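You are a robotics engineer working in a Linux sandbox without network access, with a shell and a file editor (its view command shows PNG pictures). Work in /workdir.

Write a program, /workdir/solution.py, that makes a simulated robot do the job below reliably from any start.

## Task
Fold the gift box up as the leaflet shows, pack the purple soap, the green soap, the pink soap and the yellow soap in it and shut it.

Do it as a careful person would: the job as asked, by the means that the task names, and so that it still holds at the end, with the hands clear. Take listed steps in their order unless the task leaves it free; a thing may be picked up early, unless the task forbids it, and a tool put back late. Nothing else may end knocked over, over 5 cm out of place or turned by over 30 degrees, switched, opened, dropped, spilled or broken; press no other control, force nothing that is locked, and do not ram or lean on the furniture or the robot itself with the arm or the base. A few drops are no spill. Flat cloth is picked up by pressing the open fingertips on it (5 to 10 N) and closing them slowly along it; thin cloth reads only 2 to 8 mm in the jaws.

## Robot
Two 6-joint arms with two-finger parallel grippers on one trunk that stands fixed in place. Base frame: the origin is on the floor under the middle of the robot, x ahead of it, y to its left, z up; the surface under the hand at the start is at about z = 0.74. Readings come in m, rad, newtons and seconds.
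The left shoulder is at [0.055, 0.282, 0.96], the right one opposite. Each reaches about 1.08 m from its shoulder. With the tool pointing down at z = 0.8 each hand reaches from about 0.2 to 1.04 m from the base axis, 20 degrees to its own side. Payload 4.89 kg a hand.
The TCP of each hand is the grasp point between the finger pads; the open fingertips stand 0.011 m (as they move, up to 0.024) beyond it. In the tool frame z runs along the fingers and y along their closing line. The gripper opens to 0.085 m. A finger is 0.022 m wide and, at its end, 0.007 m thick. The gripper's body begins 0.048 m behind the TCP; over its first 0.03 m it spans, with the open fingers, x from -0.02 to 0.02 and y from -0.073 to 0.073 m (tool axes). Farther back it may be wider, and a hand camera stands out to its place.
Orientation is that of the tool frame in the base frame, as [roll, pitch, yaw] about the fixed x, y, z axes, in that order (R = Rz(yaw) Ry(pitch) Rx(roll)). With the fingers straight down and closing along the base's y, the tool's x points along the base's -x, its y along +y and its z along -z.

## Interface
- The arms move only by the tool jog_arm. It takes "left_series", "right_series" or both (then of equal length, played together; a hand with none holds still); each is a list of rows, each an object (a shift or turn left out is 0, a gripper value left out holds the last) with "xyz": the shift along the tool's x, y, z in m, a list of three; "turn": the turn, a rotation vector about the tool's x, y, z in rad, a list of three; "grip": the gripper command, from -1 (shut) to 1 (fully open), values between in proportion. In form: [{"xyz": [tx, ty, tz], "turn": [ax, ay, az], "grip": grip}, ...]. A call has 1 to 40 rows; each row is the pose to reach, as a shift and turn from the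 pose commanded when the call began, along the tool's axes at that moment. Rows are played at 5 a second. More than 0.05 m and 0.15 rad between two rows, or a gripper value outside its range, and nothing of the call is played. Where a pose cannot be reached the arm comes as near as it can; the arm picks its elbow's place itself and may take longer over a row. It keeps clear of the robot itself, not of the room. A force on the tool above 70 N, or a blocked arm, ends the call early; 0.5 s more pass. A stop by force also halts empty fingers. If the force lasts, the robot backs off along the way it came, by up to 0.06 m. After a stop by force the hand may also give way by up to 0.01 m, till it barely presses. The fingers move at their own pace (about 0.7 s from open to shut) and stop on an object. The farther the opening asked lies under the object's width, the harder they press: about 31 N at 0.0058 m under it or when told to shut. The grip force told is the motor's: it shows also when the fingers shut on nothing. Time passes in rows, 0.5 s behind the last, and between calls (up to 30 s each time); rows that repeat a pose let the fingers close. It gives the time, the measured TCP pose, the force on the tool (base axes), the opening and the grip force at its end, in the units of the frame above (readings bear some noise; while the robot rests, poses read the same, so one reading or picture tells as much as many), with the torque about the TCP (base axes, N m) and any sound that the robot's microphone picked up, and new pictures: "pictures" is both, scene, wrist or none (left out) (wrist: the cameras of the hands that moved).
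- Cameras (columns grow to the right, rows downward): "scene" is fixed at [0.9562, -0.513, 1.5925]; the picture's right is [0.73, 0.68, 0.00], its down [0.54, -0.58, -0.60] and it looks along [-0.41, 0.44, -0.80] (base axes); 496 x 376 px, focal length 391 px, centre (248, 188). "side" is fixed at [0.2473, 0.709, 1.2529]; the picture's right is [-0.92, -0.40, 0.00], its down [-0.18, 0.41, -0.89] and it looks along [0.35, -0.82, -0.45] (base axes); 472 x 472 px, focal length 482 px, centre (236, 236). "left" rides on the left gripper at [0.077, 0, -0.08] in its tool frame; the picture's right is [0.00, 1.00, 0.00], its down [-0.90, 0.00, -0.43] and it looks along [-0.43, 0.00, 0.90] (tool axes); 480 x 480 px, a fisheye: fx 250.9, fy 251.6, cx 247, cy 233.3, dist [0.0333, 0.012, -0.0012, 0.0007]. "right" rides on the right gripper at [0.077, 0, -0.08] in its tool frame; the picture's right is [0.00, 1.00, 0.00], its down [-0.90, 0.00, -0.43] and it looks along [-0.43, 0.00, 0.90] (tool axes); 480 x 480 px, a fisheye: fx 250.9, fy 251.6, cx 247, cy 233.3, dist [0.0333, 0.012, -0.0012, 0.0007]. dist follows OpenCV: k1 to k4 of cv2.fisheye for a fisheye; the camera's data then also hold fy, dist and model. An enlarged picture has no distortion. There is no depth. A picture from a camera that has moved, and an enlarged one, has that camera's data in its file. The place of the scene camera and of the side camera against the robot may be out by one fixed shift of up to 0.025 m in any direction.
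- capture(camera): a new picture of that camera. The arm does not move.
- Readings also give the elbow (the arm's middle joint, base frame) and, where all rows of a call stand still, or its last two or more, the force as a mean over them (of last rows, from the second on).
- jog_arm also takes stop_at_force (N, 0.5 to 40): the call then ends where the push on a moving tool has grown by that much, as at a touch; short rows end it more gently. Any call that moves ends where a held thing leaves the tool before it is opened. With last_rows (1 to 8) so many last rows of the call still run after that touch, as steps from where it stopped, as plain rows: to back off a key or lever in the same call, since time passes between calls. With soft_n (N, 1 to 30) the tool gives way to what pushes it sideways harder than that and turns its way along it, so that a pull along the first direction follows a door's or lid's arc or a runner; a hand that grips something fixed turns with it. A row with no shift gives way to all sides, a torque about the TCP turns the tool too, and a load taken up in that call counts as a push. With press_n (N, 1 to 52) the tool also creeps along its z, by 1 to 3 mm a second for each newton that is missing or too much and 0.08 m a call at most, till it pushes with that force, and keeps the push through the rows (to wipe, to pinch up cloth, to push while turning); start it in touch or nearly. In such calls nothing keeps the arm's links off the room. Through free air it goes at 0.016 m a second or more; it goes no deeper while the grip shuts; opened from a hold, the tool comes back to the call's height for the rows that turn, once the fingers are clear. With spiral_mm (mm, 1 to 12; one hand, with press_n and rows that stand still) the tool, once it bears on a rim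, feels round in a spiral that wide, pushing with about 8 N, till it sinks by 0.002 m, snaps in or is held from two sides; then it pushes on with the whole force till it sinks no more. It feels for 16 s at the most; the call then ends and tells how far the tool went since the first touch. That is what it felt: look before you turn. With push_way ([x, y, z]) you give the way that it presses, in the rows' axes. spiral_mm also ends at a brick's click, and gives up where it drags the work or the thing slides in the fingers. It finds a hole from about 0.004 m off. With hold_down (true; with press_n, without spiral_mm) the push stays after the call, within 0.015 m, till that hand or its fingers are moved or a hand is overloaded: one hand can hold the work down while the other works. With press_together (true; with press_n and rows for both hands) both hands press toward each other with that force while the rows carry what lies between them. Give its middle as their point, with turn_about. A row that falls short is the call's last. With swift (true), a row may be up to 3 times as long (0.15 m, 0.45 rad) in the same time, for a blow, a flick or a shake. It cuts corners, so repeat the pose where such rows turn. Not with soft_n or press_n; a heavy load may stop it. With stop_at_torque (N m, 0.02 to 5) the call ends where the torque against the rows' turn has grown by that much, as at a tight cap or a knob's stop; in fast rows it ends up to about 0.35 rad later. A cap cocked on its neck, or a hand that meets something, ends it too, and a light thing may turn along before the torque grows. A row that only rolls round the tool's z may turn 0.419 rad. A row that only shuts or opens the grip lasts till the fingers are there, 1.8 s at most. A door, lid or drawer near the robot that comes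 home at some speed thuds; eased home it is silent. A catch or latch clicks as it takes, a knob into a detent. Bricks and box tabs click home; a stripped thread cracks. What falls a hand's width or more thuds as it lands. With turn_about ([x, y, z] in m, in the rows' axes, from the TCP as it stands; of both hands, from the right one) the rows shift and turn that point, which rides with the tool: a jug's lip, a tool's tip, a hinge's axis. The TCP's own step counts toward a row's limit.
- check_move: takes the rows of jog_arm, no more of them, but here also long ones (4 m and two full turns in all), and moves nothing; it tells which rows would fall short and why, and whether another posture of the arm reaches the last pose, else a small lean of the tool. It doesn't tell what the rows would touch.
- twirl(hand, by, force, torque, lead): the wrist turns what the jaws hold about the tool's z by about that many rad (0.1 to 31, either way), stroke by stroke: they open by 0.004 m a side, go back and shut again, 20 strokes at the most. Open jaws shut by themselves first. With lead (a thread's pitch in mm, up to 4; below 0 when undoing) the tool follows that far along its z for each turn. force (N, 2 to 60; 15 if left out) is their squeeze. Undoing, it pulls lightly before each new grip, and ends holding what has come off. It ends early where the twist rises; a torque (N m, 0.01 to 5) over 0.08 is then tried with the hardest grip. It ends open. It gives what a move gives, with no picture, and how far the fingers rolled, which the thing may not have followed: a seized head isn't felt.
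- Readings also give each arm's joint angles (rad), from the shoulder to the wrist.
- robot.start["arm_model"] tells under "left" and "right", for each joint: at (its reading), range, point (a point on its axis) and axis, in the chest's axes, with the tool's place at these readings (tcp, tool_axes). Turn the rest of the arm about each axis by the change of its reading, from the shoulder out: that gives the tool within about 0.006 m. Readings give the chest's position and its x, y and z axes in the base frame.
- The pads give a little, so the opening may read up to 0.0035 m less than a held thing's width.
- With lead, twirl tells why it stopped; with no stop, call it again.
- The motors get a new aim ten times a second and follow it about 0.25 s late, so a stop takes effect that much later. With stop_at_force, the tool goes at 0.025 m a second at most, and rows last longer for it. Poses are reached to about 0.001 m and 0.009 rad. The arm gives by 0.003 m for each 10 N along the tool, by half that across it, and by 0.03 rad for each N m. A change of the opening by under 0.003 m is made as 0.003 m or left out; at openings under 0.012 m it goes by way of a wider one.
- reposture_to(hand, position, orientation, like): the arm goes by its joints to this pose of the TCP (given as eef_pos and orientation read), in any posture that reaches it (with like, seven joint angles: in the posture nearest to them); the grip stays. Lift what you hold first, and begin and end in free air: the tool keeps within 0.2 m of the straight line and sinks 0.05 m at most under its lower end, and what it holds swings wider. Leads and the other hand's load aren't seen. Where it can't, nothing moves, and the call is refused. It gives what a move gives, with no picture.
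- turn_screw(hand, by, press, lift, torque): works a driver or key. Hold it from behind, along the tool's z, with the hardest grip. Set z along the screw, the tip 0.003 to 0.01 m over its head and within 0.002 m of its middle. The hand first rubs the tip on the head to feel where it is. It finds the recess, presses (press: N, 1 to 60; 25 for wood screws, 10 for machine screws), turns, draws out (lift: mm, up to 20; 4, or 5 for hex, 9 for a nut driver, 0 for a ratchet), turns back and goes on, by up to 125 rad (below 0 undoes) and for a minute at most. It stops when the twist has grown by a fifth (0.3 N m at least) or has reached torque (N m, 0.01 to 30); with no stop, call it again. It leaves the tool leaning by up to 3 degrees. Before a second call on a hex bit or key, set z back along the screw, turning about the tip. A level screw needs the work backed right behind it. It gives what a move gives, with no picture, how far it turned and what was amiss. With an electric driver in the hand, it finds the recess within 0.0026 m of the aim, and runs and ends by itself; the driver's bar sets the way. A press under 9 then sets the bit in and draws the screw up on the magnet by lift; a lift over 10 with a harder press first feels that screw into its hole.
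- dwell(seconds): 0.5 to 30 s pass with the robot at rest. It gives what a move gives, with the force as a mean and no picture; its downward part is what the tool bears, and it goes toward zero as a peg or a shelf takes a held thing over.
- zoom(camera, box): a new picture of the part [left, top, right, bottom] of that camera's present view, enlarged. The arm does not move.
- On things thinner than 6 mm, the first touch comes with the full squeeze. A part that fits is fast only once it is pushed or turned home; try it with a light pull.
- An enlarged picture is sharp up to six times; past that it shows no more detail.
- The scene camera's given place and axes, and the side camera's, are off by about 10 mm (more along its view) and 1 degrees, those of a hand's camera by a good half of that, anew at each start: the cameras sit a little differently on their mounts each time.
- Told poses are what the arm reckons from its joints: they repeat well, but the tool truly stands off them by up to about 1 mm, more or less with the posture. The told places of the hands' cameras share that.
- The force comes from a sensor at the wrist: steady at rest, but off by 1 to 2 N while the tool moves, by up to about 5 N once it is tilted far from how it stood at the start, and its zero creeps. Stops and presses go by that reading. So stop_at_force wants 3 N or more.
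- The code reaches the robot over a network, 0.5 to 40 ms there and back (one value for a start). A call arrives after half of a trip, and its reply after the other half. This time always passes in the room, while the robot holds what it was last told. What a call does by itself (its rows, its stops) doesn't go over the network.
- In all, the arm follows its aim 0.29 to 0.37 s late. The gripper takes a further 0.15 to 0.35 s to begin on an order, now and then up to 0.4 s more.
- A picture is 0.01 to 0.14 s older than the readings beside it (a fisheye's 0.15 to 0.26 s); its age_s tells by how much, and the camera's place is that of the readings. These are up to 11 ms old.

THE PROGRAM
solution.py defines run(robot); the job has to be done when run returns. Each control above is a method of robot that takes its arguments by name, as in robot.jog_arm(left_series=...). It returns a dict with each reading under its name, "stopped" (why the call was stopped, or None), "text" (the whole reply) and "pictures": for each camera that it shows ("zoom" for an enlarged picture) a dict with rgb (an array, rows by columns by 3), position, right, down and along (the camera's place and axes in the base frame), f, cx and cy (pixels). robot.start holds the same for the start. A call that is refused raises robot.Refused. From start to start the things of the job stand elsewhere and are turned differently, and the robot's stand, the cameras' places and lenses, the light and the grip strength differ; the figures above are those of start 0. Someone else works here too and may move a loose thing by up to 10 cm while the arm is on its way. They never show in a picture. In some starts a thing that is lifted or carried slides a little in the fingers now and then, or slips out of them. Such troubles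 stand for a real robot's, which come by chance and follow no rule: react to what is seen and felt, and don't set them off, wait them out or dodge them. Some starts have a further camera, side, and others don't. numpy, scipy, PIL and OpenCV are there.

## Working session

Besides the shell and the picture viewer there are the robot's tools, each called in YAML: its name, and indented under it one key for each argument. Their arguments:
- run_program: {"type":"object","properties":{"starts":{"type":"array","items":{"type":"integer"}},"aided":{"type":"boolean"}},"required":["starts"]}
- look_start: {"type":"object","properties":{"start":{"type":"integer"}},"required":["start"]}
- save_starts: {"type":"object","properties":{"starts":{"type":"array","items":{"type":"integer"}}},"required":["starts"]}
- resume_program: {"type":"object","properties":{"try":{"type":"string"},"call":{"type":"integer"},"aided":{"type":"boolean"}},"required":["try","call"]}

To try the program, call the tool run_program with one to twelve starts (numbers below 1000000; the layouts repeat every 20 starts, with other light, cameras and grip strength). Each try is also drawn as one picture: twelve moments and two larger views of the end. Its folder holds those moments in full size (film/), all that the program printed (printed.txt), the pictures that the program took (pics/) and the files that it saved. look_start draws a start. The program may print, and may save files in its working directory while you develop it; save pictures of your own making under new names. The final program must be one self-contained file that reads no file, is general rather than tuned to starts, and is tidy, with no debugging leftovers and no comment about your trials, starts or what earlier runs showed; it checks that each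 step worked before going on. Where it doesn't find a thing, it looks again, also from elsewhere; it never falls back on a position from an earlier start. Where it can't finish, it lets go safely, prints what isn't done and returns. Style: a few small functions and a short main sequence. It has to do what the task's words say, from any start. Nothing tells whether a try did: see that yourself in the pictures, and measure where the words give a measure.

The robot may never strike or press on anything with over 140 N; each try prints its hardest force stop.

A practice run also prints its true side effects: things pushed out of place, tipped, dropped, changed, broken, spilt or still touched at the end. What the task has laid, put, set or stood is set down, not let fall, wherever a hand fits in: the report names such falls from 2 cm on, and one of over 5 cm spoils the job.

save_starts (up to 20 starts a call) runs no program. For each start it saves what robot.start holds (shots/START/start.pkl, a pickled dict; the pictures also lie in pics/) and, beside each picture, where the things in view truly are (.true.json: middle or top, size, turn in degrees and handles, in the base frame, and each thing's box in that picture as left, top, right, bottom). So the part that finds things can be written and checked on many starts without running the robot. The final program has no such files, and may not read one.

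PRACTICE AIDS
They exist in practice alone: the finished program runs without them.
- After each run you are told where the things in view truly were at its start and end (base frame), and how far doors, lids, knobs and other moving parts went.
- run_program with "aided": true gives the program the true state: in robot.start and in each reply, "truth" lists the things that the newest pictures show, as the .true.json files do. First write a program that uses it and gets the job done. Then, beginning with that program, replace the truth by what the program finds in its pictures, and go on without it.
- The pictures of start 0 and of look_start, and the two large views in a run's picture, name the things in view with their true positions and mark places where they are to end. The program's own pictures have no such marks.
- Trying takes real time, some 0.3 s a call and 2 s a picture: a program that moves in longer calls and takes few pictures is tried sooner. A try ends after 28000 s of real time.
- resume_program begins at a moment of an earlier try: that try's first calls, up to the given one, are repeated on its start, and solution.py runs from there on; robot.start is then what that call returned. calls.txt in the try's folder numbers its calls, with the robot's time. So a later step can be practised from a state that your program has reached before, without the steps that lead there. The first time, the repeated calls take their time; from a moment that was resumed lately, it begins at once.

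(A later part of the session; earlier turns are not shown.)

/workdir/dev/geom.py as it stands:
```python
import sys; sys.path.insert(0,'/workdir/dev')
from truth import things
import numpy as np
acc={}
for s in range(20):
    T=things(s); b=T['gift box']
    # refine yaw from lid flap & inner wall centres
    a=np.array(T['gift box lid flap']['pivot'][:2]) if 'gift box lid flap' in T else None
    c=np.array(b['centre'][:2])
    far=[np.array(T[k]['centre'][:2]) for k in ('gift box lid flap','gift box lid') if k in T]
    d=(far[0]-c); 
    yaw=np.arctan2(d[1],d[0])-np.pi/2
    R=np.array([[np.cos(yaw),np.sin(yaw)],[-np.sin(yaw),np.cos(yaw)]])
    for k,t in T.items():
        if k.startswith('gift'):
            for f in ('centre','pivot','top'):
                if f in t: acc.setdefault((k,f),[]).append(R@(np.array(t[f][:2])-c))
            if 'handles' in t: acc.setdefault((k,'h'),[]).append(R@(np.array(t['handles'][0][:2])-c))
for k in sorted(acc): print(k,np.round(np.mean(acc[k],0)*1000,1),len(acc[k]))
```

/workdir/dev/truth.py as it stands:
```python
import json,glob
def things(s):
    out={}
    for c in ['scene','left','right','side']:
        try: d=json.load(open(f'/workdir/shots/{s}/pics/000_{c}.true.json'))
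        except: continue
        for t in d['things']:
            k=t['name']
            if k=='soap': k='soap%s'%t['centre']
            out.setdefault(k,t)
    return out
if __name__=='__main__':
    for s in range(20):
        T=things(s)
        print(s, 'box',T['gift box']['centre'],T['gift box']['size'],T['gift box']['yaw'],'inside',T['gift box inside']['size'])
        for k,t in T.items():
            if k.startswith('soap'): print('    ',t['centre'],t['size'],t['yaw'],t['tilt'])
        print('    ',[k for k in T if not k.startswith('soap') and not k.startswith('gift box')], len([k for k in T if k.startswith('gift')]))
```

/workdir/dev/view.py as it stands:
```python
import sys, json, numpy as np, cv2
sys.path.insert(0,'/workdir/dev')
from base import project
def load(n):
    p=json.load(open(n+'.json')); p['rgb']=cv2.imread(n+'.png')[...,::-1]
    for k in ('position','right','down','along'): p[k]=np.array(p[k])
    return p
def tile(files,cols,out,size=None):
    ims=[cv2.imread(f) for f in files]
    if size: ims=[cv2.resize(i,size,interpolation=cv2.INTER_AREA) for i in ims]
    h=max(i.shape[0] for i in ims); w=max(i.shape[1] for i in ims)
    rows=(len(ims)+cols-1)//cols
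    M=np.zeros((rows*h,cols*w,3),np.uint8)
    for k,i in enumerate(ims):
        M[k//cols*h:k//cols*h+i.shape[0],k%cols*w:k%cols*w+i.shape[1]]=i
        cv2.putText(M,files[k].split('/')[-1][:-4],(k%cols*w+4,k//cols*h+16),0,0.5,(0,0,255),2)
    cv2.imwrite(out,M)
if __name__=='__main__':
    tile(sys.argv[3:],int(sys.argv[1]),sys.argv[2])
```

View /workdir/dev/ortho.png

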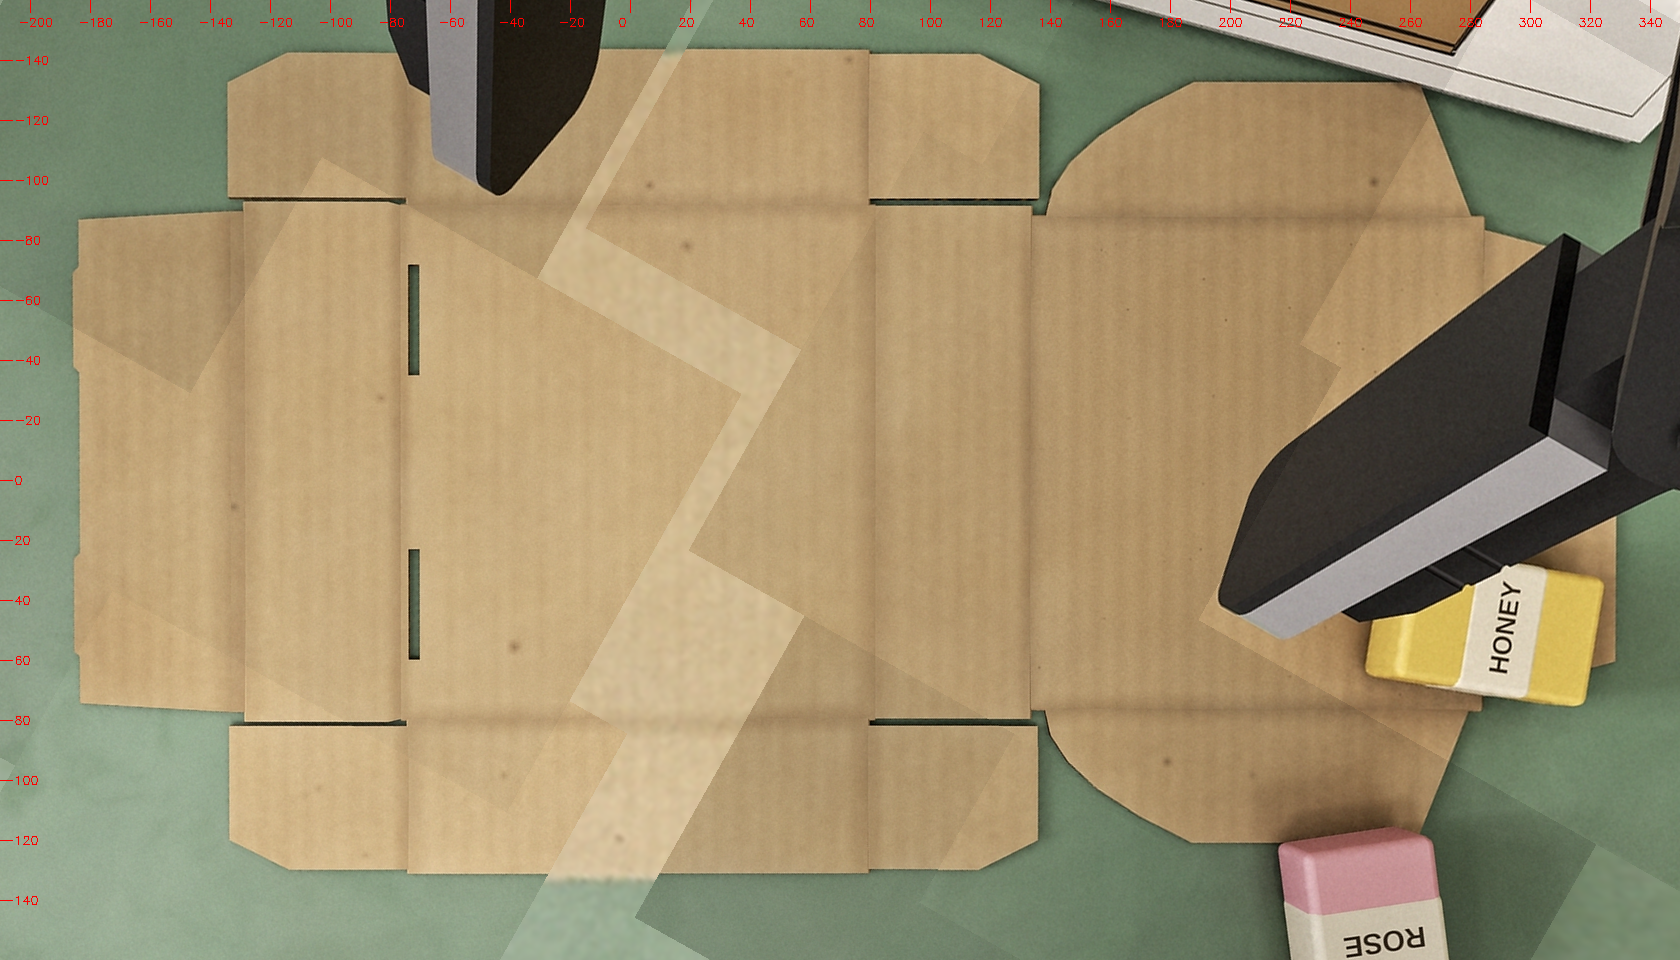

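```bash
cd /workdir && sed -i 's/^    d=(far\[0\]-c); /    if not far: continue\n    d=(far[0]-c)/' dev/geom.py && python3 dev/geom.py
cat > dev/lib.py <<'E'
import json
import numpy as np, cv2
from scipy.spatial.transform import Rotation as Rot, Slerp

DOWN = Rot.from_euler('xyz', [np.pi, 0, np.pi])
TIP = 0.024

def save(name, pic):
    cv2.imwrite(name + '.png', pic['rgb'][..., ::-1])
    json.dump({k: (v.tolist() if hasattr(v, 'tolist') else v) for k, v in pic.items() if k != 'rgb'}, open(name + '.json', 'w'))

def project(pic, P):
    P = np.atleast_2d(P) - np.array(pic['position'])
    x, y, z = P @ np.array(pic['right']), P @ np.array(pic['down']), P @ np.array(pic['along'])
    if pic.get('model') == 'fisheye':
        r = np.hypot(x, y) + 1e-12
        th = np.arctan2(r, z); k = pic['dist']
        td = th * (1 + k[0] * th**2 + k[1] * th**4 + k[2] * th**6 + k[3] * th**8)
        return np.stack([pic['cx'] + pic['f'] * td * x / r, pic['cy'] + pic['fy'] * td * y / r], -1)
    return np.stack([pic['cx'] + pic['f'] * x / z, pic['cy'] + pic['f'] * y / z], -1)

def rz(a): return Rot.from_euler('z', a, degrees=True)
def rx(a): return Rot.from_euler('x', a, degrees=True)
def ry(a): return Rot.from_euler('y', a, degrees=True)
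def V(*a): return np.array(a, float)

def tool(z, x):
    z = np.array(z, float); z /= np.linalg.norm(z)
    x = np.array(x, float); x -= z * (x @ z); x /= np.linalg.norm(x)
    return Rot.from_matrix(np.stack([x, np.cross(z, x), z], 1))

class Bot:
    def __init__(self, robot):
        self.r = robot
        self.rd = dict(robot.start)
        self.n = 0
        self.T = {}
        self.take(robot.start)
    def take(self, rd):
        self.rd.update(rd)
        for t in rd.get('truth', []) or []:
            self.T[t['name']] = t
        return rd
    def pose(self, h):
        return np.array(self.rd[h + '_eef_pos']), Rot.from_euler('xyz', self.rd[h + '_orientation'])
    def force(self, h):
        return np.array(self.rd[h + '_contact_force'])
    def rows(self, paths, step=0.04, turn=0.13):
        """paths: hand -> list of (p, R, grip); all of equal length. Returns absolute rows."""
        out = {h: [] for h in paths}
        last = {h: self.pose(h) for h in paths}
        for i in range(len(next(iter(paths.values())))):
            n = 1
            for h in paths:
                p, R = paths[h][i][:2]
                n = max(n, int(np.ceil(max(np.linalg.norm(p - last[h][0]) / step, (last[h][1].inv() * R).magnitude() / turn))))
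            for h in paths:
                p, R = paths[h][i][:2]
                g = paths[h][i][2] if len(paths[h][i]) > 2 else None
                p0, R0 = last[h]
                w = (R0.inv() * R).as_rotvec()
                for k in range(1, n + 1):
                    out[h].append((p0 + (p - p0) * k / n, R0 * Rot.from_rotvec(w * k / n), g))
                last[h] = (np.array(p), R)
        return out
    def series(self, h, rows, p0, R0):
        out = []
        for p, R, g in rows:
            row = dict(xyz=R0.inv().apply(p - p0).tolist(), turn=(R0.inv() * R).as_rotvec().tolist())
            if g is not None: row['grip'] = float(g)
            out.append(row)
        return out
    def move(self, paths, step=0.04, turn=0.13, **kw):
        rows = self.rows(paths, step, turn)
        base = {h: self.pose(h) for h in paths}
        N = len(next(iter(rows.values())))
        i = 0
        while i < N:
            j = min(N, i + 40)
            for h in rows:
                for k in range(i, j):
                    if (base[h][1].inv() * rows[h][k][1]).magnitude() > 2.8:
                        j = max(k, i + 1); break
            args = {h + '_series': self.series(h, rows[h][i:j], *base[h]) for h in rows}
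            rd = self.take(self.r.jog_arm(**args, **kw))
            if rd['stopped']:
                return rd
            base = {h: rows[h][j - 1][:2] for h in rows}
            i = j
        return rd
    def go(self, h, *wp, **kw):
        return self.move({h: list(wp)}, **kw)
    def shot(self, name, cams=('scene',), at=None, half=0.2):
        for c in cams:
            if at is not None and c in ('scene', 'side'):
                pic = self.r.start['pictures'].get(c) if c in self.r.start.get('pictures', {}) else self.cam(c)
                u = project(pic, at)[0]; w = half * pic['f'] / np.linalg.norm(pic['position'] - at)
                H, W = pic['rgb'].shape[:2]
                b = [int(max(0, u[0] - w)), int(max(0, u[1] - w * H / W)), int(min(W, u[0] + w)), int(min(H, u[1] + w * H / W))]
                rd = self.take(self.r.zoom(camera=c, box=b)); pic = rd['pictures']['zoom']
            else:
                rd = self.take(self.r.capture(camera=c)); pic = rd['pictures'][c]
            save('v%02d_%s_%s' % (self.n, name, c), pic)
        self.n += 1
        print(name, self.angles())
    def cam(self, c):
        if not hasattr(self, '_cam'): self._cam = {}
        if c not in self._cam: self._cam[c] = self.take(self.r.capture(camera=c))['pictures'][c]
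        return self._cam[c]
    def angles(self):
        ab = lambda k: ''.join(w[0] for w in k[9:].split()).upper() if k not in ('gift box lid flap', 'gift box lid') else k[9:].split()[-1]
        b = self.T.get('gift box', {})
        return ' '.join('%s=%g' % (ab(k), t['now']) for k, t in sorted(self.T.items()) if 'now' in t and abs(t['now']) > 0.4) + ' box %s %s tilt %s' % (b.get('centre'), b.get('yaw'), b.get('tilt'))

class Frame:
    """box frame: x right side, y to the lid, z up from the table; mm"""
    def __init__(self, c, yaw, z=0.74):
        self.o = V(c[0], c[1], z); self.R = rz(yaw); self.yaw = yaw
    def p(self, x, y, z): return self.o + self.R.apply(V(x, y, z) / 1000)
    def inv(self, p): return self.R.inv().apply(p - self.o) * 1000
    def tip(self, t, R, g=None, L=TIP):
        """pose with the fingertip at t (mm), tool rotation R in box frame"""
        Rw = self.R * R
        return (self.p(*t) - Rw.apply([0, 0, L]), Rw, g)
E
cat > dev/e1.py <<'E'
def run(robot):
    B = Bot(robot)
    b = B.T['gift box']; F = Frame(b['centre'], b['yaw'])
    at = F.p(40, 0, 20)
    def st(h, tag=''):
        p, R = B.pose(h)
        print(tag, h, 'tip', np.round(F.inv(p + R.apply([0, 0, TIP])), 1), 'F', np.round(F.R.inv().apply(B.force(h)), 1), B.rd['stopped'])
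    # left holds floor: leaning to the left (box -y)
    RL = rx(30) * tool([0, 0, -1], [0, -1, 0])
    RR = tool([0, 0, -1], [0, 1, 0])
    B.move({'left': [F.tip((-20, -40, 120), RL, -1), F.tip((-20, -40, 15), RL, -1)], 'right': [F.tip((160, 30, 120), RR, -1), F.tip((155, 30, 15), RR, -1)]})
    st('left'); st('right')
    B.go('left', F.tip((-20, -40, -5), RL), stop_at_force=4); st('left', 'touch')
    rd = B.take(robot.jog_arm(left_series=[{}] * 6, press_n=12, hold_down=True)); st('left', 'hold'); print(rd['text'])
    B.go('right', F.tip((155, 30, -5), RR), stop_at_force=3, step=0.002); st('right', 'touch')
    print(B.rd['text'])
    p, R = B.pose('right')
    z = F.inv(p + R.apply([0, 0, TIP]))[2]
    B.shot('a', ('scene', 'right'), at)
    for x in (150, 146, 145, 144, 143):
        B.go('right', F.tip((x, 30, z), RR), step=0.002); st('right', 'slide')
    B.shot('b', ('scene',), at)
    for x, dz in ((143, 3), (142.5, 6), (141.5, 10), (139, 15), (130, 15)):
        B.go('right', F.tip((x, 30, z + dz), RR), step=0.002); st('right', 'lift')
        B.shot('c', ('scene',), at)
    for x, dz in ((110, 20), (95, 25), (85, 25), (110, 25), (75, 25), (110, 25), (65, 20), (110, 25)):
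        B.go('right', F.tip((x, 30, z + dz), RR), step=0.005); st('right', 'push')
        B.shot('d', ('scene',), at)
E
cat dev/lib.py dev/e1.py > solution.py
```

```text
('gift box', 'centre') [0. 0.] 19
('gift box back wall', 'centre') [-1.000e-01  1.057e+02] 14
('gift box back wall', 'pivot') [ 0.  79.6] 14
('gift box front wall', 'centre') [-1.000e-01 -1.056e+02] 17
('gift box front wall', 'pivot') [ -0.1 -79.4] 17
('gift box inner wall', 'centre') [  -0.2 -162. ] 17
('gift box inner wall', 'h') [-1.000e-01 -1.798e+02] 17
('gift box inner wall', 'pivot') [  -0.3 -136.4] 17
('gift box inside', 'top') [-0.1  1.2] 19
('gift box left back ear', 'centre') [-111.9  105.1] 8
('gift box left back ear', 'h') [-101.4  126.3] 8
('gift box left back ear', 'pivot') [-112.8   77.3] 8
('gift box left front ear', 'centre') [-111.9 -106.4] 11
('gift box left front ear', 'h') [-101.3 -129. ] 11
('gift box left front ear', 'pivot') [-112.7  -77. ] 11
('gift box left lid wing', 'centre') [-102.9  211.4] 15
('gift box left lid wing', 'h') [-119.5  223.9] 15
('gift box left lid wing', 'pivot') [-82.5 208.1] 15
('gift box left side', 'centre') [-112.4    0.3] 4
('gift box left side', 'pivot') [-86.2   0.1] 4
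('gift box lid', 'centre') [1.000e-01 2.079e+02] 19
('gift box lid', 'pivot') [ -0.  131.7] 19
('gift box lid flap', 'centre') [  0.  305.5] 17
('gift box lid flap', 'h') [1.000e-01 3.205e+02] 17
('gift box lid flap', 'pivot') [1.000e-01 2.836e+02] 17
('gift box right back ear', 'centre') [111.6 105. ] 10
('gift box right back ear', 'h') [107.3 126.1] 10
('gift box right back ear', 'pivot') [112.4  77.2] 10
('gift box right front ear', 'centre') [ 111.6 -106.4] 17
('gift box right front ear', 'h') [ 107.4 -129.2] 17
('gift box right front ear', 'pivot') [112.5 -77.1] 17
('gift box right lid wing', 'centre') [102.8 211.2] 15
('gift box right lid wing', 'h') [119.4 223.9] 15
('gift box right lid wing', 'pivot') [ 82.5 208. ] 15
('gift box right side', 'centre') [ 1.122e+02 -1.000e-01] 9
('gift box right side', 'pivot') [85.9  0. ] 9
('gift box wall top', 'centre') [-1.000e-01 -1.341e+02] 17
('gift box wall top', 'pivot') [-1.000e-01 -1.316e+02] 17
```

run_program:
  starts: [14]
  aided: true

```text
start 14: the program ran to its end; ended at 38 s after 38 calls; force stops 0; side effects: gift box is still touched; picture: runs/004_start14/film.png
truly, at the start (base frame, m): gift box middle [0.63, -0.003, 0.741], turned -175.0 degrees; soap middle [0.632, 0.318, 0.75], turned -167.0 degrees; gift box inside top [0.63, -0.004, 0.742], turned -175.0 degrees; soap middle [0.743, 0.394, 0.75], turned -17.0 degrees; soap middle [0.758, -0.332, 0.75], turned 34.0 degrees; soap middle [0.61, -0.435, 0.75], turned -143.0 degrees; gift box inner wall middle [0.616, 0.158, 0.741], turned to -0.0 degrees (shut 90.0, open 0.0); gift box lid flap middle [0.656, -0.308, 0.741], turned to 0.0 degrees (shut 90.0, open 0.0); gift box wall top middle [0.618, 0.131, 0.741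], turned to -0.0 degrees (shut 90.0, open 0.0); gift box front wall middle [0.621, 0.102, 0.741], turned to -0.0 degrees (shut 90.0, open 0.0); gift box right front ear middle [0.509, 0.094, 0.741], turned to -0.0 degrees (shut 90.0, open 0.0); gift box lid middle [0.648, -0.21, 0.741], turned to 0.0 degrees (shut 90.0, open 0.0); gift box right lid wing middle [0.545, -0.222, 0.741], turned to 0.0 degrees (shut 90.0, open 0.0); gift box left front ear middle [0.732, 0.113, 0.741], turned to -0.0 degrees (shut 90.0, open 0.0); gift box left lid wing middle [0.75, -0.205, 0.741], turned to 0.0 degrees (shut 90.0, open 0.0); gift box back wall middle [0.639, -0.108, 0.741], turned to -0.0 degrees (shut 90.0, open 0.0)
truly, at the end (base frame, m): gift box middle [0.631, -0.005, 0.741], turned -175.0 degrees; soap middle [0.632, 0.318, 0.75], turned -167.0 degrees; gift box inside top [0.631, -0.006, 0.742], turned -175.0 degrees; soap middle [0.743, 0.394, 0.75], turned -17.0 degrees; soap middle [0.758, -0.332, 0.75], turned 34.0 degrees; soap middle [0.61, -0.435, 0.75], turned -143.0 degrees; gift box right side middle [0.52, -0.014, 0.741], turned to 0.8 degrees (shut 90.0, open 0.0); gift box front wall middle [0.622, 0.101, 0.741], turned to 0.0 degrees (shut 90.0, open 0.0); gift box wall top middle [0.62, 0.129, 0.741], turned to -0.0 degrees (shut 90.0, open 0.0); gift box right back ear middle [0.529, -0.119, 0.741], turned to 0.0 degrees (shut 90.0, open 0.0); gift box left side middle [0.743, 0.005, 0.741], turned to 0.0 degrees (shut 90.0, open 0.0); gift box left front ear middle [0.734, 0.111, 0.741], turned to 0.0 degrees (shut 90.0, open 0.0); gift box inner wall middle [0.618, 0.157, 0.741], turned to -0.0 degrees (shut 90.0, open 0.0); gift box back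 wall middle [0.64, -0.11, 0.741], turned to 0.0 degrees (shut 90.0, open 0.0); gift box right front ear middle [0.511, 0.092, 0.741], turned to 0.0 degrees (shut 90.0, open 0.0); gift box left back ear middle [0.751, -0.1, 0.741], turned to 0.0 degrees (shut 90.0, open 0.0)
truly, parts that move: gift box inner wall turns from 90 (shut) to 0 (open) degrees: -0 at the start, -0 to -0 on the way, -0 at the end; gift box lid flap turns from 90 (shut) to 0 (open) degrees: 0 at the start, 0 to 0 on the way, 0 at the end; gift box wall top turns from 90 (shut) to 0 (open) degrees: -0 at the start, -0 to -0 on the way, -0 at the end; gift box front wall turns from 90 (shut) to 0 (open) degrees: -0 at the start, -0 to -0 on the way, 0 at the end; gift box right front ear turns from 90 (shut) to 0 (open) degrees: -0 at the start, -0 to -0 on the way, 0 at the end; gift box lid turns from 90 (shut) to 0 (open) degrees: 0 at the start, 0 to 0 on the way, 0 at the end; gift box right lid wing turns from 90 (shut) to 0 (open) degrees: 0 at the start, 0 to 0 on the way, 0 at the end; gift box left front ear turns from 90 (shut) to 0 (open) degrees: -0 at the start, -0 to -0 on the way, 0 at the end
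68, -1.246]
left_elbow: [0.337, 0.3579, 1.2771]
right_eef_pos: [0.4779, -0.0464, 0.7642]
right_orientation: [3.142, 0.0, -1.485]
right_contact_force: [0.3, 0.3, 0.0]
right_wrist_torque: [-0.05, 0.04, 0.0]
right_finger_gap: 0.0
right_grasp_force: 34.2
right_joint angles: [0.487, 0.536, 0.0, 1.988, 2.522, 1.571, -1.169]
right_elbow: [0.2481, -0.312, 1.3259]
right joints allow a turn about the tool's z of: [4.189, -1.745]
chest position: [-0.0003, -0.0001, 0.96]
chest axes: [[1.0, 0.0, 0.0003], [0.0, 1.0, 0.0], [-0.0003, 0.0, 1.0]]
stopped in row 11 (right hand): the force on the tool changed by as much as was asked; the commanded pose now lies on the row's line, as far along as the tool got
a  box [0.631, -0.005, 0.741] -175.0 tilt 0
slide right tip [149.8  30.    0.8] F [-0.3 -0.2 -0.2] None
slide right tip [146.5  30.    0.4] F [1.9 0.6 2.4] None
slide right tip [144.5  29.7   0.3] F [ 1.5 -0.4  2.6] None
slide right tip [144.4  29.7   0.3] F [-0.1 -0.1  2.7] None
slide right tip [1.432e+02 3.040e+01 1.000e-01] F [ 2.1 -0.7  3.1] None
b  box [0.631, -0.005, 0.741] -175.0 tilt 0
lift right tip [142.6  29.6   2.6] F [ 0.   0.1 -0.4] None
c RS=0.8 box [0.631, -0.005, 0.741] -175.0 tilt 0
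lift right tip [142.   30.    5.6] F [-0.3  0.  -0.3] None
c RS=0.8 box [0.631, -0.005, 0.741] -175.0 tilt 0
lift right tip [141.8  30.6  10.8] F [-0.1 -0.2 -0.2] None
c RS=0.8 box [0.631, -0.005, 0.741] -175.0 tilt 0
lift right tip [139.2  29.5  15.4] F [-0.2 -0.1 -0.2] None
c RS=0.8 box [0.631, -0.005, 0.741] -175.0 tilt 0
lift right tip [129.9  30.5  14.5] F [ 0.5 -0.2 -0.1] None
c RS=0.8 box [0.631, -0.005, 0.741] -175.0 tilt 0
push right tip [109.9  30.   20.7] F [ 0.2 -0.2 -0.1] None
d RS=0.8 box [0.631, -0.005, 0.741] -175.0 tilt 0
push right tip [94.9 29.8 25.5] F [ 0.2 -0.  -0.5] None
d RS=0.8 box [0.631, -0.005, 0.741] -175.0 tilt 0
push right tip [84.8 29.9 25.1] F [-0.1  0.2  0.1] None
d RS=0.8 box [0.631, -0.005, 0.741] -175.0 tilt 0
push right tip [110.6  30.   24.4] F [-0.8 -0.   0.1] None
d RS=0.8 box [0.631, -0.005, 0.741] -175.0 tilt 0
push right tip [74.6 30.3 25.6] F [-0.3  0.   0.2] None
d RS=0.8 box [0.631, -0.005, 0.741] -175.0 tilt 0
push right tip [110.   29.8  25.2] F [-0.4  0.   0.1] None
d RS=0.8 box [0.631, -0.005, 0.741] -175.0 tilt 0
push right tip [65.3 29.9 20. ] F [ 0.1  0.4 -0.2] None
d RS=0.8 box [0.631, -0.005, 0.741] -175.0 tilt 0
push right tip [109.7  30.7  25.2] F [-0.9 -0.  -0.3] None
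d RS=0.8 box [0.631, -0.005, 0.741] -175.0 tilt 0
```

```bash
cd /workdir && d=runs/004_start14; grep -E "tip|box " $d/printed.txt | head -8; python3 dev/view.py 3 dev/t.png $d/v00* $d/v01* $d/v02* $d/v04* $d/v06*  2>&1 | tail -1; python3 dev/view.py 3 dev/t.png $(ls $d/v0[01246]*.png)
```

```text
 left tip [-19.4 -39.7  15.4] F [-0.4  0.3  1.6] None
 right tip [155.1  29.8  15. ] F [-0.2 -0.3  0. ] None
touch left tip [-20.  -40.2   7. ] F [-0.2  0.   3. ] stopped in row 1 (left hand): the force on the tool changed by as much as was asked; the commanded pose now lies on the row's line, as far along as the tool got
hold left tip [-20.9 -38.2   6.5] F [ 0.5 -2.4 11. ] None
touch right tip [155.3  30.    0.2] F [-0.3 -0.3  0. ] stopped in row 11 (right hand): the force on the tool changed by as much as was asked; the commanded pose now lies on the row's line, as far along as the tool got
a  box [0.631, -0.005, 0.741] -175.0 tilt 0
slide right tip [149.8  30.    0.8] F [-0.3 -0.2 -0.2] None
slide right tip [146.5  30.    0.4] F [1.9 0.6 2.4] None
AttributeError: 'NoneType' object has no attribute 'shape'
```

View /workdir/dev/t.png

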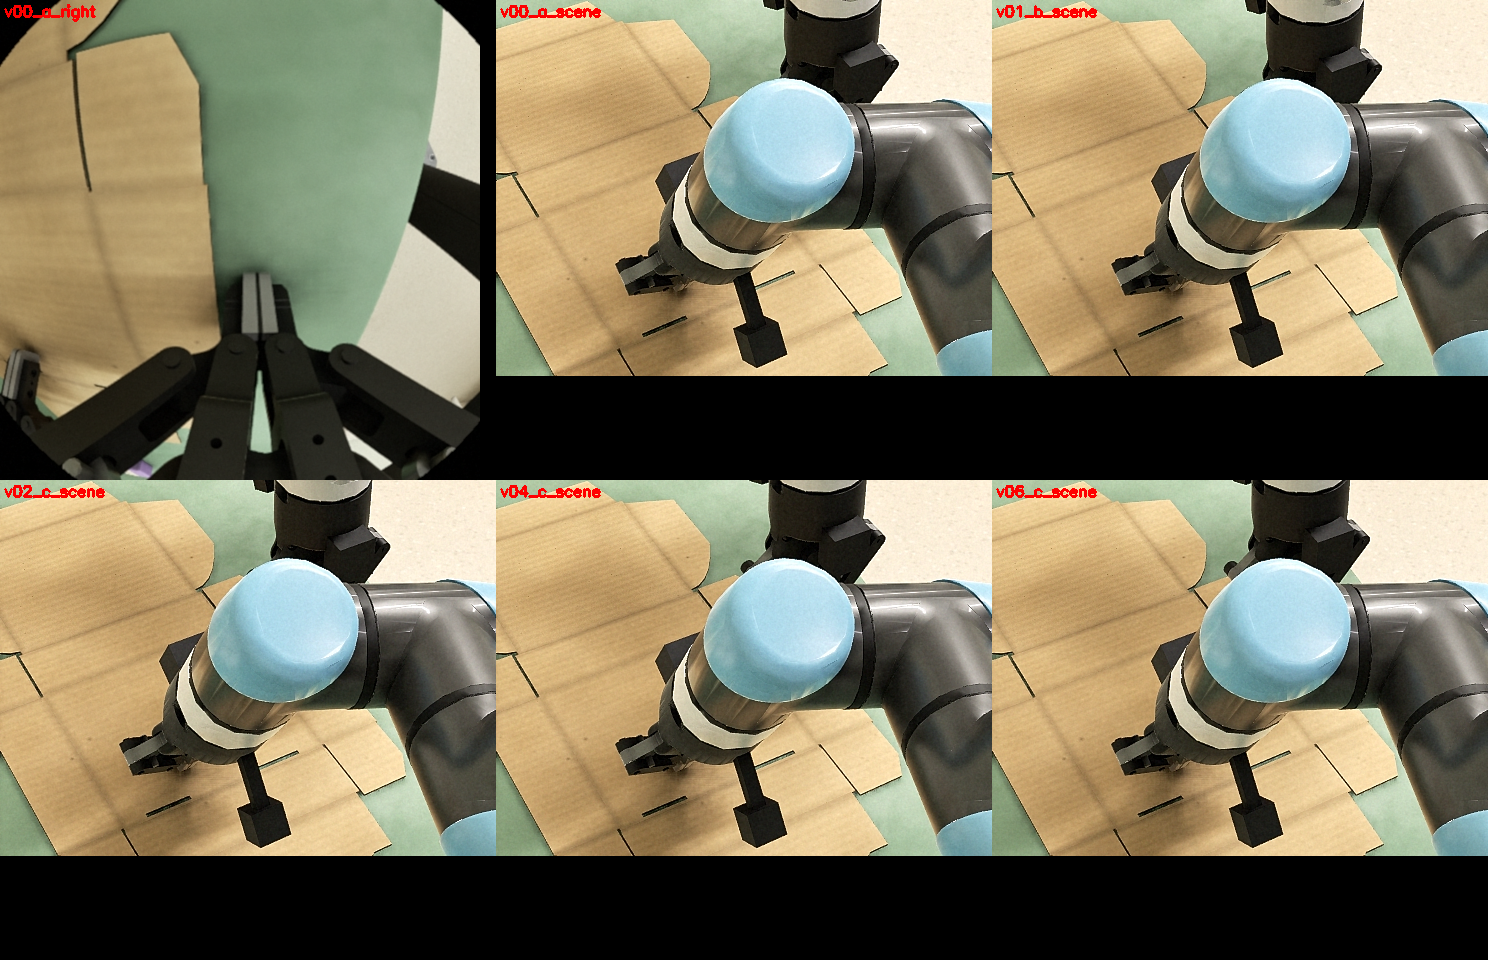

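```bash
cd /workdir && python3 - <<'E'
s=open('dev/lib.py').read()
s=s.replace("class Bot:\n","""LOG = open('log.txt', 'w', buffering=1)
def log(*a): print(*a, file=LOG)
np.set_printoptions(suppress=True)

class Bot:
    F = None
    def st(self, h, tag=''):
        p, R = self.pose(h); F = self.F
        log('%5.1f' % self.rd['t'], tag, h[0], 'tip', np.round(F.inv(p + R.apply([0, 0, TIP])), 1), 'F', np.round(F.R.inv().apply(self.force(h)), 1), 'gap %.1f' % (1000 * self.rd[h + '_finger_gap']), (self.rd['stopped'] or '')[:70], [l for l in self.rd['text'].split('\\n') if 'sound' in l or 'hear' in l] or '')
    def tipnow(self, h):
        p, R = self.pose(h)
        return self.F.inv(p + R.apply([0, 0, TIP]))
""")
s=s.replace("print(name, self.angles())","log('   v%02d' % (self.n - 1), name, self.angles())")
open('dev/lib.py','w').write(s)
E
cat > dev/e1.py <<'E'
def run(robot):
    B = Bot(robot)
    b = B.T['gift box']; F = B.F = Frame(b['centre'], b['yaw'])
    st = B.st
    RL = rx(30) * tool([0, 0, -1], [0, -1, 0])
    RR = tool([0, 0, -1], [0, 1, 0])
    B.move({'left': [F.tip((-20, -40, 120), RL, -1), F.tip((-20, -40, 15), RL, -1)], 'right': [F.tip((160, 30, 120), RR, -1), F.tip((155, 30, 15), RR, -1)]})
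    B.go('left', F.tip((-20, -40, -5), RL), stop_at_force=4); st('left', 'touch')
    rd = B.take(robot.jog_arm(left_series=[{}] * 6, press_n=20, hold_down=True)); st('left', 'hold')
    B.go('right', F.tip((155, 30, -5), RR), stop_at_force=3, step=0.002); st('right', 'touch')
    z = B.tipnow('right')[2]
    for x in (146, 144, 143, 142, 141, 140):
        B.go('right', F.tip((x, 30, z), RR), step=0.002); st('right', 'slide')
        if F.R.inv().apply(B.force('right'))[0] > 6: break
    B.shot('b', ('right',))
    x = B.tipnow('right')[0]
    for dx, dz in ((0, 3), (0.3, 6), (1, 10), (3, 15), (8, 15)):
        B.go('right', F.tip((x - dx, 30, z + dz), RR), step=0.002); st('right', 'lift')
        B.shot('c', ('right',))
    for x, dz in ((120, 20), (140, 20), (110, 20), (130, 20), (95, 25), (120, 25), (85, 25), (120, 25), (75, 25), (120, 25), (65, 25), (120, 25)):
        B.go('right', F.tip((x, 30, z + dz), RR), step=0.005); st('right', 'push')
        B.shot('d', ('right',))
E
cat dev/lib.py dev/e1.py > solution.py
```

```text
(no output)
```

run_program:
  starts: [14]
  aided: true

```text
start 14: the program ran to its end; ended at 49 s after 45 calls; force stops 0; side effects: gift box is still touched; picture: runs/005_start14/film.png
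truly, at the start (base frame, m): gift box middle [0.63, -0.003, 0.741], turned -175.0 degrees; soap middle [0.632, 0.318, 0.75], turned -167.0 degrees; gift box inside top [0.63, -0.004, 0.742], turned -175.0 degrees; soap middle [0.743, 0.394, 0.75], turned -17.0 degrees; soap middle [0.758, -0.332, 0.75], turned 34.0 degrees; soap middle [0.61, -0.435, 0.75], turned -143.0 degrees; gift box inner wall middle [0.616, 0.158, 0.741], turned to -0.0 degrees (shut 90.0, open 0.0); gift box lid flap middle [0.656, -0.308, 0.741], turned to 0.0 degrees (shut 90.0, open 0.0); gift box wall top middle [0.618, 0.131, 0.741], turned to -0.0 degrees (shut 90.0, open 0.0); gift box front wall middle [0.621, 0.102, 0.741], turned to -0.0 degrees (shut 90.0, open 0.0); gift box right front ear middle [0.509, 0.094, 0.741], turned to -0.0 degrees (shut 90.0, open 0.0); gift box lid middle [0.648, -0.21, 0.741], turned to 0.0 degrees (shut 90.0, open 0.0); gift box right lid wing middle [0.545, -0.222, 0.741], turned to 0.0 degrees (shut 90.0, open 0.0); gift box left front ear middle [0.732, 0.113, 0.741], turned to -0.0 degrees (shut 90.0, open 0.0); gift box left lid wing middle [0.75, -0.205, 0.741], turned to 0.0 degrees (shut 90.0, open 0.0); gift box back wall middle [0.639, -0.108, 0.741], turned to -0.0 degrees (shut 90.0, open 0.0)
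truly, at the end (base frame, m): gift box middle [0.633, -0.006, 0.741], turned -175.0 degrees; soap middle [0.632, 0.318, 0.75], turned -167.0 degrees; gift box inside top [0.633, -0.007, 0.742], turned -175.0 degrees; soap middle [0.743, 0.394, 0.75], turned -17.0 degrees; soap middle [0.758, -0.332, 0.75], turned 34.0 degrees; soap middle [0.61, -0.435, 0.75], turned -143.0 degrees; gift box right side middle [0.521, -0.016, 0.741], turned to 0.0 degrees (shut 90.0, open 0.0); gift box front wall middle [0.624, 0.099, 0.741], turned to 0.0 degrees (shut 90.0, open 0.0); gift box wall top middle [0.622, 0.127, 0.741], turned to -0.0 degrees (shut 90.0, open 0.0); gift box right back ear middle [0.531, -0.12, 0.741], turned to 0.0 degrees (shut 90.0, open 0.0); gift box left side middle [0.745, 0.003, 0.741], turned to 0.0 degrees (shut 90.0, open 0.0); gift box left front ear middle [0.735, 0.109, 0.741], turned to 0.0 degrees (shut 90.0, open 0.0); gift box inner wall middle [0.619, 0.155, 0.741], turned to -0.0 degrees (shut 90.0, open 0.0); gift box right front ear middle [0.513, 0.09, 0.741], turned to 0.0 degrees (shut 90.0, open 0.0); gift box back wall middle [0.642, -0.112, 0.741], turned to 0.0 degrees (shut 90.0, open 0.0); gift box left back ear middle [0.753, -0.101, 0.741], turned to 0.0 degrees (shut 90.0, open 0.0)
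truly, parts that move: gift box inner wall turns from 90 (shut) to 0 (open) degrees: -0 at the start, -0 to -0 on the way, -0 at the end; gift box lid flap turns from 90 (shut) to 0 (open) degrees: 0 at the start, 0 to 0 on the way, 0 at the end; gift box wall top turns from 90 (shut) to 0 (open) degrees: -0 at the start, -0 to -0 on the way, -0 at the end; gift box front wall turns from 90 (shut) to 0 (open) degrees: -0 at the start, -0 to -0 on the way, 0 at the end; gift box right front ear turns from 90 (shut) to 0 (open) degrees: -0 at the start, -0 to -0 on the way, 0 at the end; gift box lid turns from 90 (shut) to 0 (open) degrees: 0 at the start, 0 to 0 on the way, 0 at the end; gift box right lid wing turns from 90 (shut) to 0 (open) degrees: 0 at the start, 0 to 0 on the way, 0 at the end; gift box left front ear turns from 90 (shut) to 0 (open) degrees: -0 at the start, -0 to -0 on the way, 0 at the end
```

```bash
cd /workdir && d=$(ls -d runs/* | tail -1); cat $d/log.txt
```

```text
  5.2 touch l tip [-19.5 -40.1   7. ] F [-0.1  0.2  3.4] gap 0.0 stopped in row 1 (left hand): the force on the tool changed by as much 
  7.1 hold l tip [-21.1 -37.3   6.2] F [ 4.5 -5.8 19.9] gap 0.0  
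  9.8 touch r tip [155.6  30.4   0.4] F [-0.2 -0.3 -0.1] gap 0.0 stopped in row 10 (right hand): the force on the tool changed by as mu 
 11.4 slide r tip [145.4  29.8   0.3] F [0.7 0.  1.4] gap 0.0  
 12.4 slide r tip [143.9  29.6   0.4] F [-0.6  0.4  0.9] gap 0.0  
 13.3 slide r tip [143.3  30.1   0.6] F [ 0.1 -0.2 -0.1] gap 0.0  
 14.2 slide r tip [142.1  30.2   0.5] F [ 0.3 -0.1  0. ] gap 0.0  
 15.1 slide r tip [141.8  30.3   0.4] F [3.  1.6 2.3] gap 0.0  
 16.0 slide r tip [141.   30.4   0.4] F [5.1 3.  0.9] gap 0.0  
   v00 b  box [0.632, -0.006, 0.741] -175.0 tilt 0
 17.1 lift r tip [140.3  30.3   2.2] F [ 4.   2.5 -0.5] gap 0.0  
   v01 c RS=2.1 box [0.633, -0.006, 0.741] -175.0 tilt 0
 18.5 lift r tip [140.   29.6   6.8] F [ 2.2  1.1 -0.8] gap 0.0  
   v02 c RS=6.7 box [0.633, -0.006, 0.741] -175.0 tilt 0
 19.6 lift r tip [139.3  29.3  11.1] F [-0.  -0.1  0. ] gap 0.0  
   v03 c  box [0.633, -0.006, 0.741] -175.0 tilt 0
 20.9 lift r tip [138.   30.3  14.8] F [-0.5 -0.1  0. ] gap 0.0  
   v04 c  box [0.633, -0.006, 0.741] -175.0 tilt 0
 22.3 lift r tip [133.2  30.   15.8] F [-0.1 -0.2 -0.1] gap 0.0  
   v05 c  box [0.633, -0.006, 0.741] -175.0 tilt 0
 23.6 push r tip [120.1  29.8  20.3] F [-0.  -0.4 -0.2] gap 0.0  
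   v06 d  box [0.633, -0.006, 0.741] -175.0 tilt 0
 25.2 push r tip [139.6  29.9  20.7] F [-0.7  0.3 -0.2] gap 0.0  
   v07 d  box [0.633, -0.006, 0.741] -175.0 tilt 0
 27.1 push r tip [110.4  30.6  20.7] F [-0.1 -0.2 -0.3] gap 0.0  
   v08 d  box [0.633, -0.006, 0.741] -175.0 tilt 0
 28.6 push r tip [129.7  29.6  20.3] F [-0.8 -0.2 -0.1] gap 0.0  
   v09 d  box [0.633, -0.006, 0.741] -175.0 tilt 0
 31.0 push r tip [94.9 29.9 25.4] F [ 0.1  0.1 -0.1] gap 0.0  
   v10 d  box [0.633, -0.006, 0.741] -175.0 tilt 0
 32.9 push r tip [120.1  30.1  24.7] F [-0.7 -0.1  0. ] gap 0.0  
   v11 d  box [0.633, -0.006, 0.741] -175.0 tilt 0
 35.3 push r tip [84.9 29.9 26.1] F [ 0.4 -0.1 -0.3] gap 0.0  
   v12 d  box [0.633, -0.006, 0.741] -175.0 tilt 0
 37.6 push r tip [119.7  30.1  25. ] F [-0.7  0.2  0.1] gap 0.0  
   v13 d  box [0.633, -0.006, 0.741] -175.0 tilt 0
 40.1 push r tip [75.4 30.1 25.5] F [ 0.1 -0.3 -0.3] gap 0.0  
   v14 d  box [0.633, -0.006, 0.741] -175.0 tilt 0
 42.7 push r tip [120.3  29.7  25.1] F [-1.1 -0.2  0.3] gap 0.0  
   v15 d  box [0.633, -0.006, 0.741] -175.0 tilt 0
 45.8 push r tip [64.6 30.1 25.5] F [-0.2 -0.3  0.3] gap 0.0  
   v16 d  box [0.633, -0.006, 0.741] -175.0 tilt 0
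 49.0 push r tip [120.3  30.1  25.5] F [-0.9  0.3 -0.1] gap 0.0  
   v17 d  box [0.633, -0.006, 0.741] -175.0 tilt 0
```

```bash
cd /workdir && cat > dev/e1.py <<'E'
def run(robot):
    B = Bot(robot)
    b = B.T['gift box']; F = B.F = Frame(b['centre'], b['yaw'])
    st = B.st
    RL = rx(30) * tool([0, 0, -1], [0, -1, 0])
    RR = tool([0, 0, -1], [0, 1, 0])
    B.move({'left': [F.tip((-20, -40, 120), RL, -1), F.tip((-20, -40, 15), RL, -1)], 'right': [F.tip((160, 0, 120), RR, -1), F.tip((152, 0, 15), RR, -1)]})
    B.go('left', F.tip((-20, -40, -5), RL), stop_at_force=4); st('left', 'touch')
    rd = B.take(robot.jog_arm(left_series=[{}] * 6, press_n=20, hold_down=True)); st('left', 'hold')
    B.go('right', F.tip((152, 0, -5), RR), stop_at_force=3, step=0.002); st('right', 'touch')
    z = B.tipnow('right')[2]
    B.go('right', F.tip((130, 0, z), RR), stop_at_force=4, step=0.002); st('right', 'edge')
    x = B.tipnow('right')[0]
    way = RR.inv().apply([-1, 0, 0]).tolist()
    B.go('right', F.tip((x, 0, z), RR),F.tip((x, 0, z), RR),F.tip((x, 0, z), RR), F.tip((x-1, 0, z + 8), RR), F.tip((x-3, 0, z + 16), RR), step=0.002, press_n=5, push_way=way); st('right', 'lift')
    B.shot('c', ('right',))
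    for x, dz in ((120, 16), (140, 16), (110, 20), (135, 20), (95, 25), (130, 25), (85, 25), (130, 25), (75, 25), (130, 25), (65, 25), (130, 25)):
        B.go('right', F.tip((x, 0, z + dz), RR), step=0.005); st('right', 'push')
        B.shot('d', ('right',))
    B.take(robot.dwell(seconds=20)); B.shot('d', ('right',))
E
cat dev/lib.py dev/e1.py > solution.py
```

```text
(no output)
```

run_program:
  starts: [14]
  aided: true

```text
start 14: the program ran to its end; ended at 66 s after 33 calls; force stops 0; side effects: gift box is still touched; picture: runs/006_start14/film.png
truly, at the start (base frame, m): gift box middle [0.63, -0.003, 0.741], turned -175.0 degrees; soap middle [0.632, 0.318, 0.75], turned -167.0 degrees; gift box inside top [0.63, -0.004, 0.742], turned -175.0 degrees; soap middle [0.743, 0.394, 0.75], turned -17.0 degrees; soap middle [0.758, -0.332, 0.75], turned 34.0 degrees; soap middle [0.61, -0.435, 0.75], turned -143.0 degrees; gift box inner wall middle [0.616, 0.158, 0.741], turned to -0.0 degrees (shut 90.0, open 0.0); gift box lid flap middle [0.656, -0.308, 0.741], turned to 0.0 degrees (shut 90.0, open 0.0); gift box wall top middle [0.618, 0.131, 0.741], turned to -0.0 degrees (shut 90.0, open 0.0); gift box front wall middle [0.621, 0.102, 0.741], turned to -0.0 degrees (shut 90.0, open 0.0); gift box right front ear middle [0.509, 0.094, 0.741], turned to -0.0 degrees (shut 90.0, open 0.0); gift box lid middle [0.648, -0.21, 0.741], turned to 0.0 degrees (shut 90.0, open 0.0); gift box right lid wing middle [0.545, -0.222, 0.741], turned to 0.0 degrees (shut 90.0, open 0.0); gift box left front ear middle [0.732, 0.113, 0.741], turned to -0.0 degrees (shut 90.0, open 0.0); gift box left lid wing middle [0.75, -0.205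, 0.741], turned to 0.0 degrees (shut 90.0, open 0.0); gift box back wall middle [0.639, -0.108, 0.741], turned to -0.0 degrees (shut 90.0, open 0.0)
truly, at the end (base frame, m): gift box middle [0.632, -0.007, 0.741], turned -175.0 degrees; soap middle [0.632, 0.318, 0.75], turned -167.0 degrees; gift box inside top [0.632, -0.008, 0.742], turned -175.0 degrees; soap middle [0.743, 0.394, 0.75], turned -17.0 degrees; soap middle [0.758, -0.332, 0.75], turned 34.0 degrees; soap middle [0.61, -0.435, 0.75], turned -143.0 degrees; gift box right side middle [0.52, -0.016, 0.741], turned to 0.0 degrees (shut 90.0, open 0.0); gift box front wall middle [0.623, 0.099, 0.741], turned to 0.0 degrees (shut 90.0, open 0.0); gift box wall top middle [0.62, 0.127, 0.741], turned to -0.0 degrees (shut 90.0, open 0.0); gift box left side middle [0.743, 0.003, 0.741], turned to 0.0 degrees (shut 90.0, open 0.0); gift box left front ear middle [0.734, 0.109, 0.741], turned to 0.0 degrees (shut 90.0, open 0.0); gift box inner wall middle [0.618, 0.155, 0.741], turned to -0.0 degrees (shut 90.0, open 0.0); gift box right front ear middle [0.511, 0.09, 0.741], turned to 0.0 degrees (shut 90.0, open 0.0); gift box right back ear middle [0.529, -0.12, 0.741], turned to 0.0 degrees (shut 90.0, open 0.0); gift box back wall middle [0.64, -0.112, 0.741], turned to 0.0 degrees (shut 90.0, open 0.0); gift box left back ear middle [0.752, -0.102, 0.741], turned to 0.0 degrees (shut 90.0, open 0.0)
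truly, parts that move: gift box inner wall turns from 90 (shut) to 0 (open) degrees: -0 at the start, -0 to -0 on the way, -0 at the end; gift box lid flap turns from 90 (shut) to 0 (open) degrees: 0 at the start, 0 to 0 on the way, 0 at the end; gift box wall top turns from 90 (shut) to 0 (open) degrees: -0 at the start, -0 to -0 on the way, -0 at the end; gift box front wall turns from 90 (shut) to 0 (open) degrees: -0 at the start, -0 to -0 on the way, 0 at the end; gift box right front ear turns from 90 (shut) to 0 (open) degrees: -0 at the start, -0 to -0 on the way, 0 at the end; gift box lid turns from 90 (shut) to 0 (open) degrees: 0 at the start, 0 to 0 on the way, 0 at the end; gift box right lid wing turns from 90 (shut) to 0 (open) degrees: 0 at the start, 0 to 0 on the way, 0 at the end; gift box left front ear turns from 90 (shut) to 0 (open) degrees: -0 at the start, -0 to -0 on the way, 0 at the end
```

```bash
cd /workdir && d=$(ls -d runs/* | tail -1); cat $d/log.txt
```

```text
  5.2 touch l tip [-19.7 -39.9   7. ] F [0.2 0.6 2.8] gap 0.0 stopped in row 1 (left hand): the force on the tool changed by as much 
  7.1 hold l tip [-21.  -37.2   6.3] F [ 1.1 -5.2 17.5] gap 0.0  
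  9.7 touch r tip [152.6  -0.1   0.2] F [-0.5 -0.1  0.2] gap 0.0 stopped in row 10 (right hand): the force on the tool changed by as mu 
 11.0 edge r tip [150.2  -0.4   0.6] F [-0.4 -0.1 -0.1] gap 0.0 stopped in row 3 (right hand): the force on the tool changed by as muc 
 14.2 lift r tip [130.1   0.1  16. ] F [-0.3  0.2 -0.4] gap 0.0  
   v00 c  box [0.631, -0.006, 0.741] -175.0 tilt 0
 15.6 push r tip [120.2   0.3  16.1] F [0.  0.1 0.2] gap 0.0  
   v01 d  box [0.631, -0.006, 0.741] -175.0 tilt 0
 17.1 push r tip [139.6  -0.5  15.9] F [-0.6  0.2 -0.3] gap 0.0  
   v02 d  box [0.631, -0.006, 0.741] -175.0 tilt 0
 19.1 push r tip [110.    0.3  20.8] F [-0.  -0.3 -0.3] gap 0.0  
   v03 d  box [0.631, -0.006, 0.741] -175.0 tilt 0
 21.0 push r tip [134.8   0.3  20. ] F [-0.7  0.3  0.5] gap 0.0  
   v04 d  box [0.631, -0.006, 0.741] -175.0 tilt 0
 23.5 push r tip [94.5 -0.1 25.8] F [ 0.1 -0.2 -0.2] gap 0.0  
   v05 d  box [0.631, -0.006, 0.741] -175.0 tilt 0
 25.8 push r tip [129.9   0.   25. ] F [-0.7  0.3 -0.2] gap 0.0  
   v06 d  box [0.631, -0.006, 0.741] -175.0 tilt 0
 29.5 push r tip [84.4 -0.  23.6] F [-0.2 -0.3 -0.3] gap 0.0  
   v07 d  box [0.631, -0.006, 0.741] -175.0 tilt 0
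 33.1 push r tip [130.4   0.5  26. ] F [-0.4  0.  -0.2] gap 0.0  
   v08 d  box [0.631, -0.006, 0.741] -175.0 tilt 0
 36.3 push r tip [75.8 -0.7 25.2] F [ 0.3 -0.1 -0.2] gap 0.0  
   v09 d  box [0.631, -0.006, 0.741] -175.0 tilt 0
 39.2 push r tip [129.   -0.1  25.4] F [-0.8  0.2  0.1] gap 0.0  
   v10 d  box [0.631, -0.006, 0.741] -175.0 tilt 0
 42.5 push r tip [65.9  0.5 25.4] F [-0.  -0.1 -0.1] gap 0.0  
   v11 d  box [0.631, -0.006, 0.741] -175.0 tilt 0
 45.9 push r tip [129.6  -0.3  25. ] F [-0.7 -0.  -0.3] gap 0.0  
   v12 d  box [0.631, -0.006, 0.741] -175.0 tilt 0
   v13 d  box [0.632, -0.007, 0.741] -175.0 tilt 0
```

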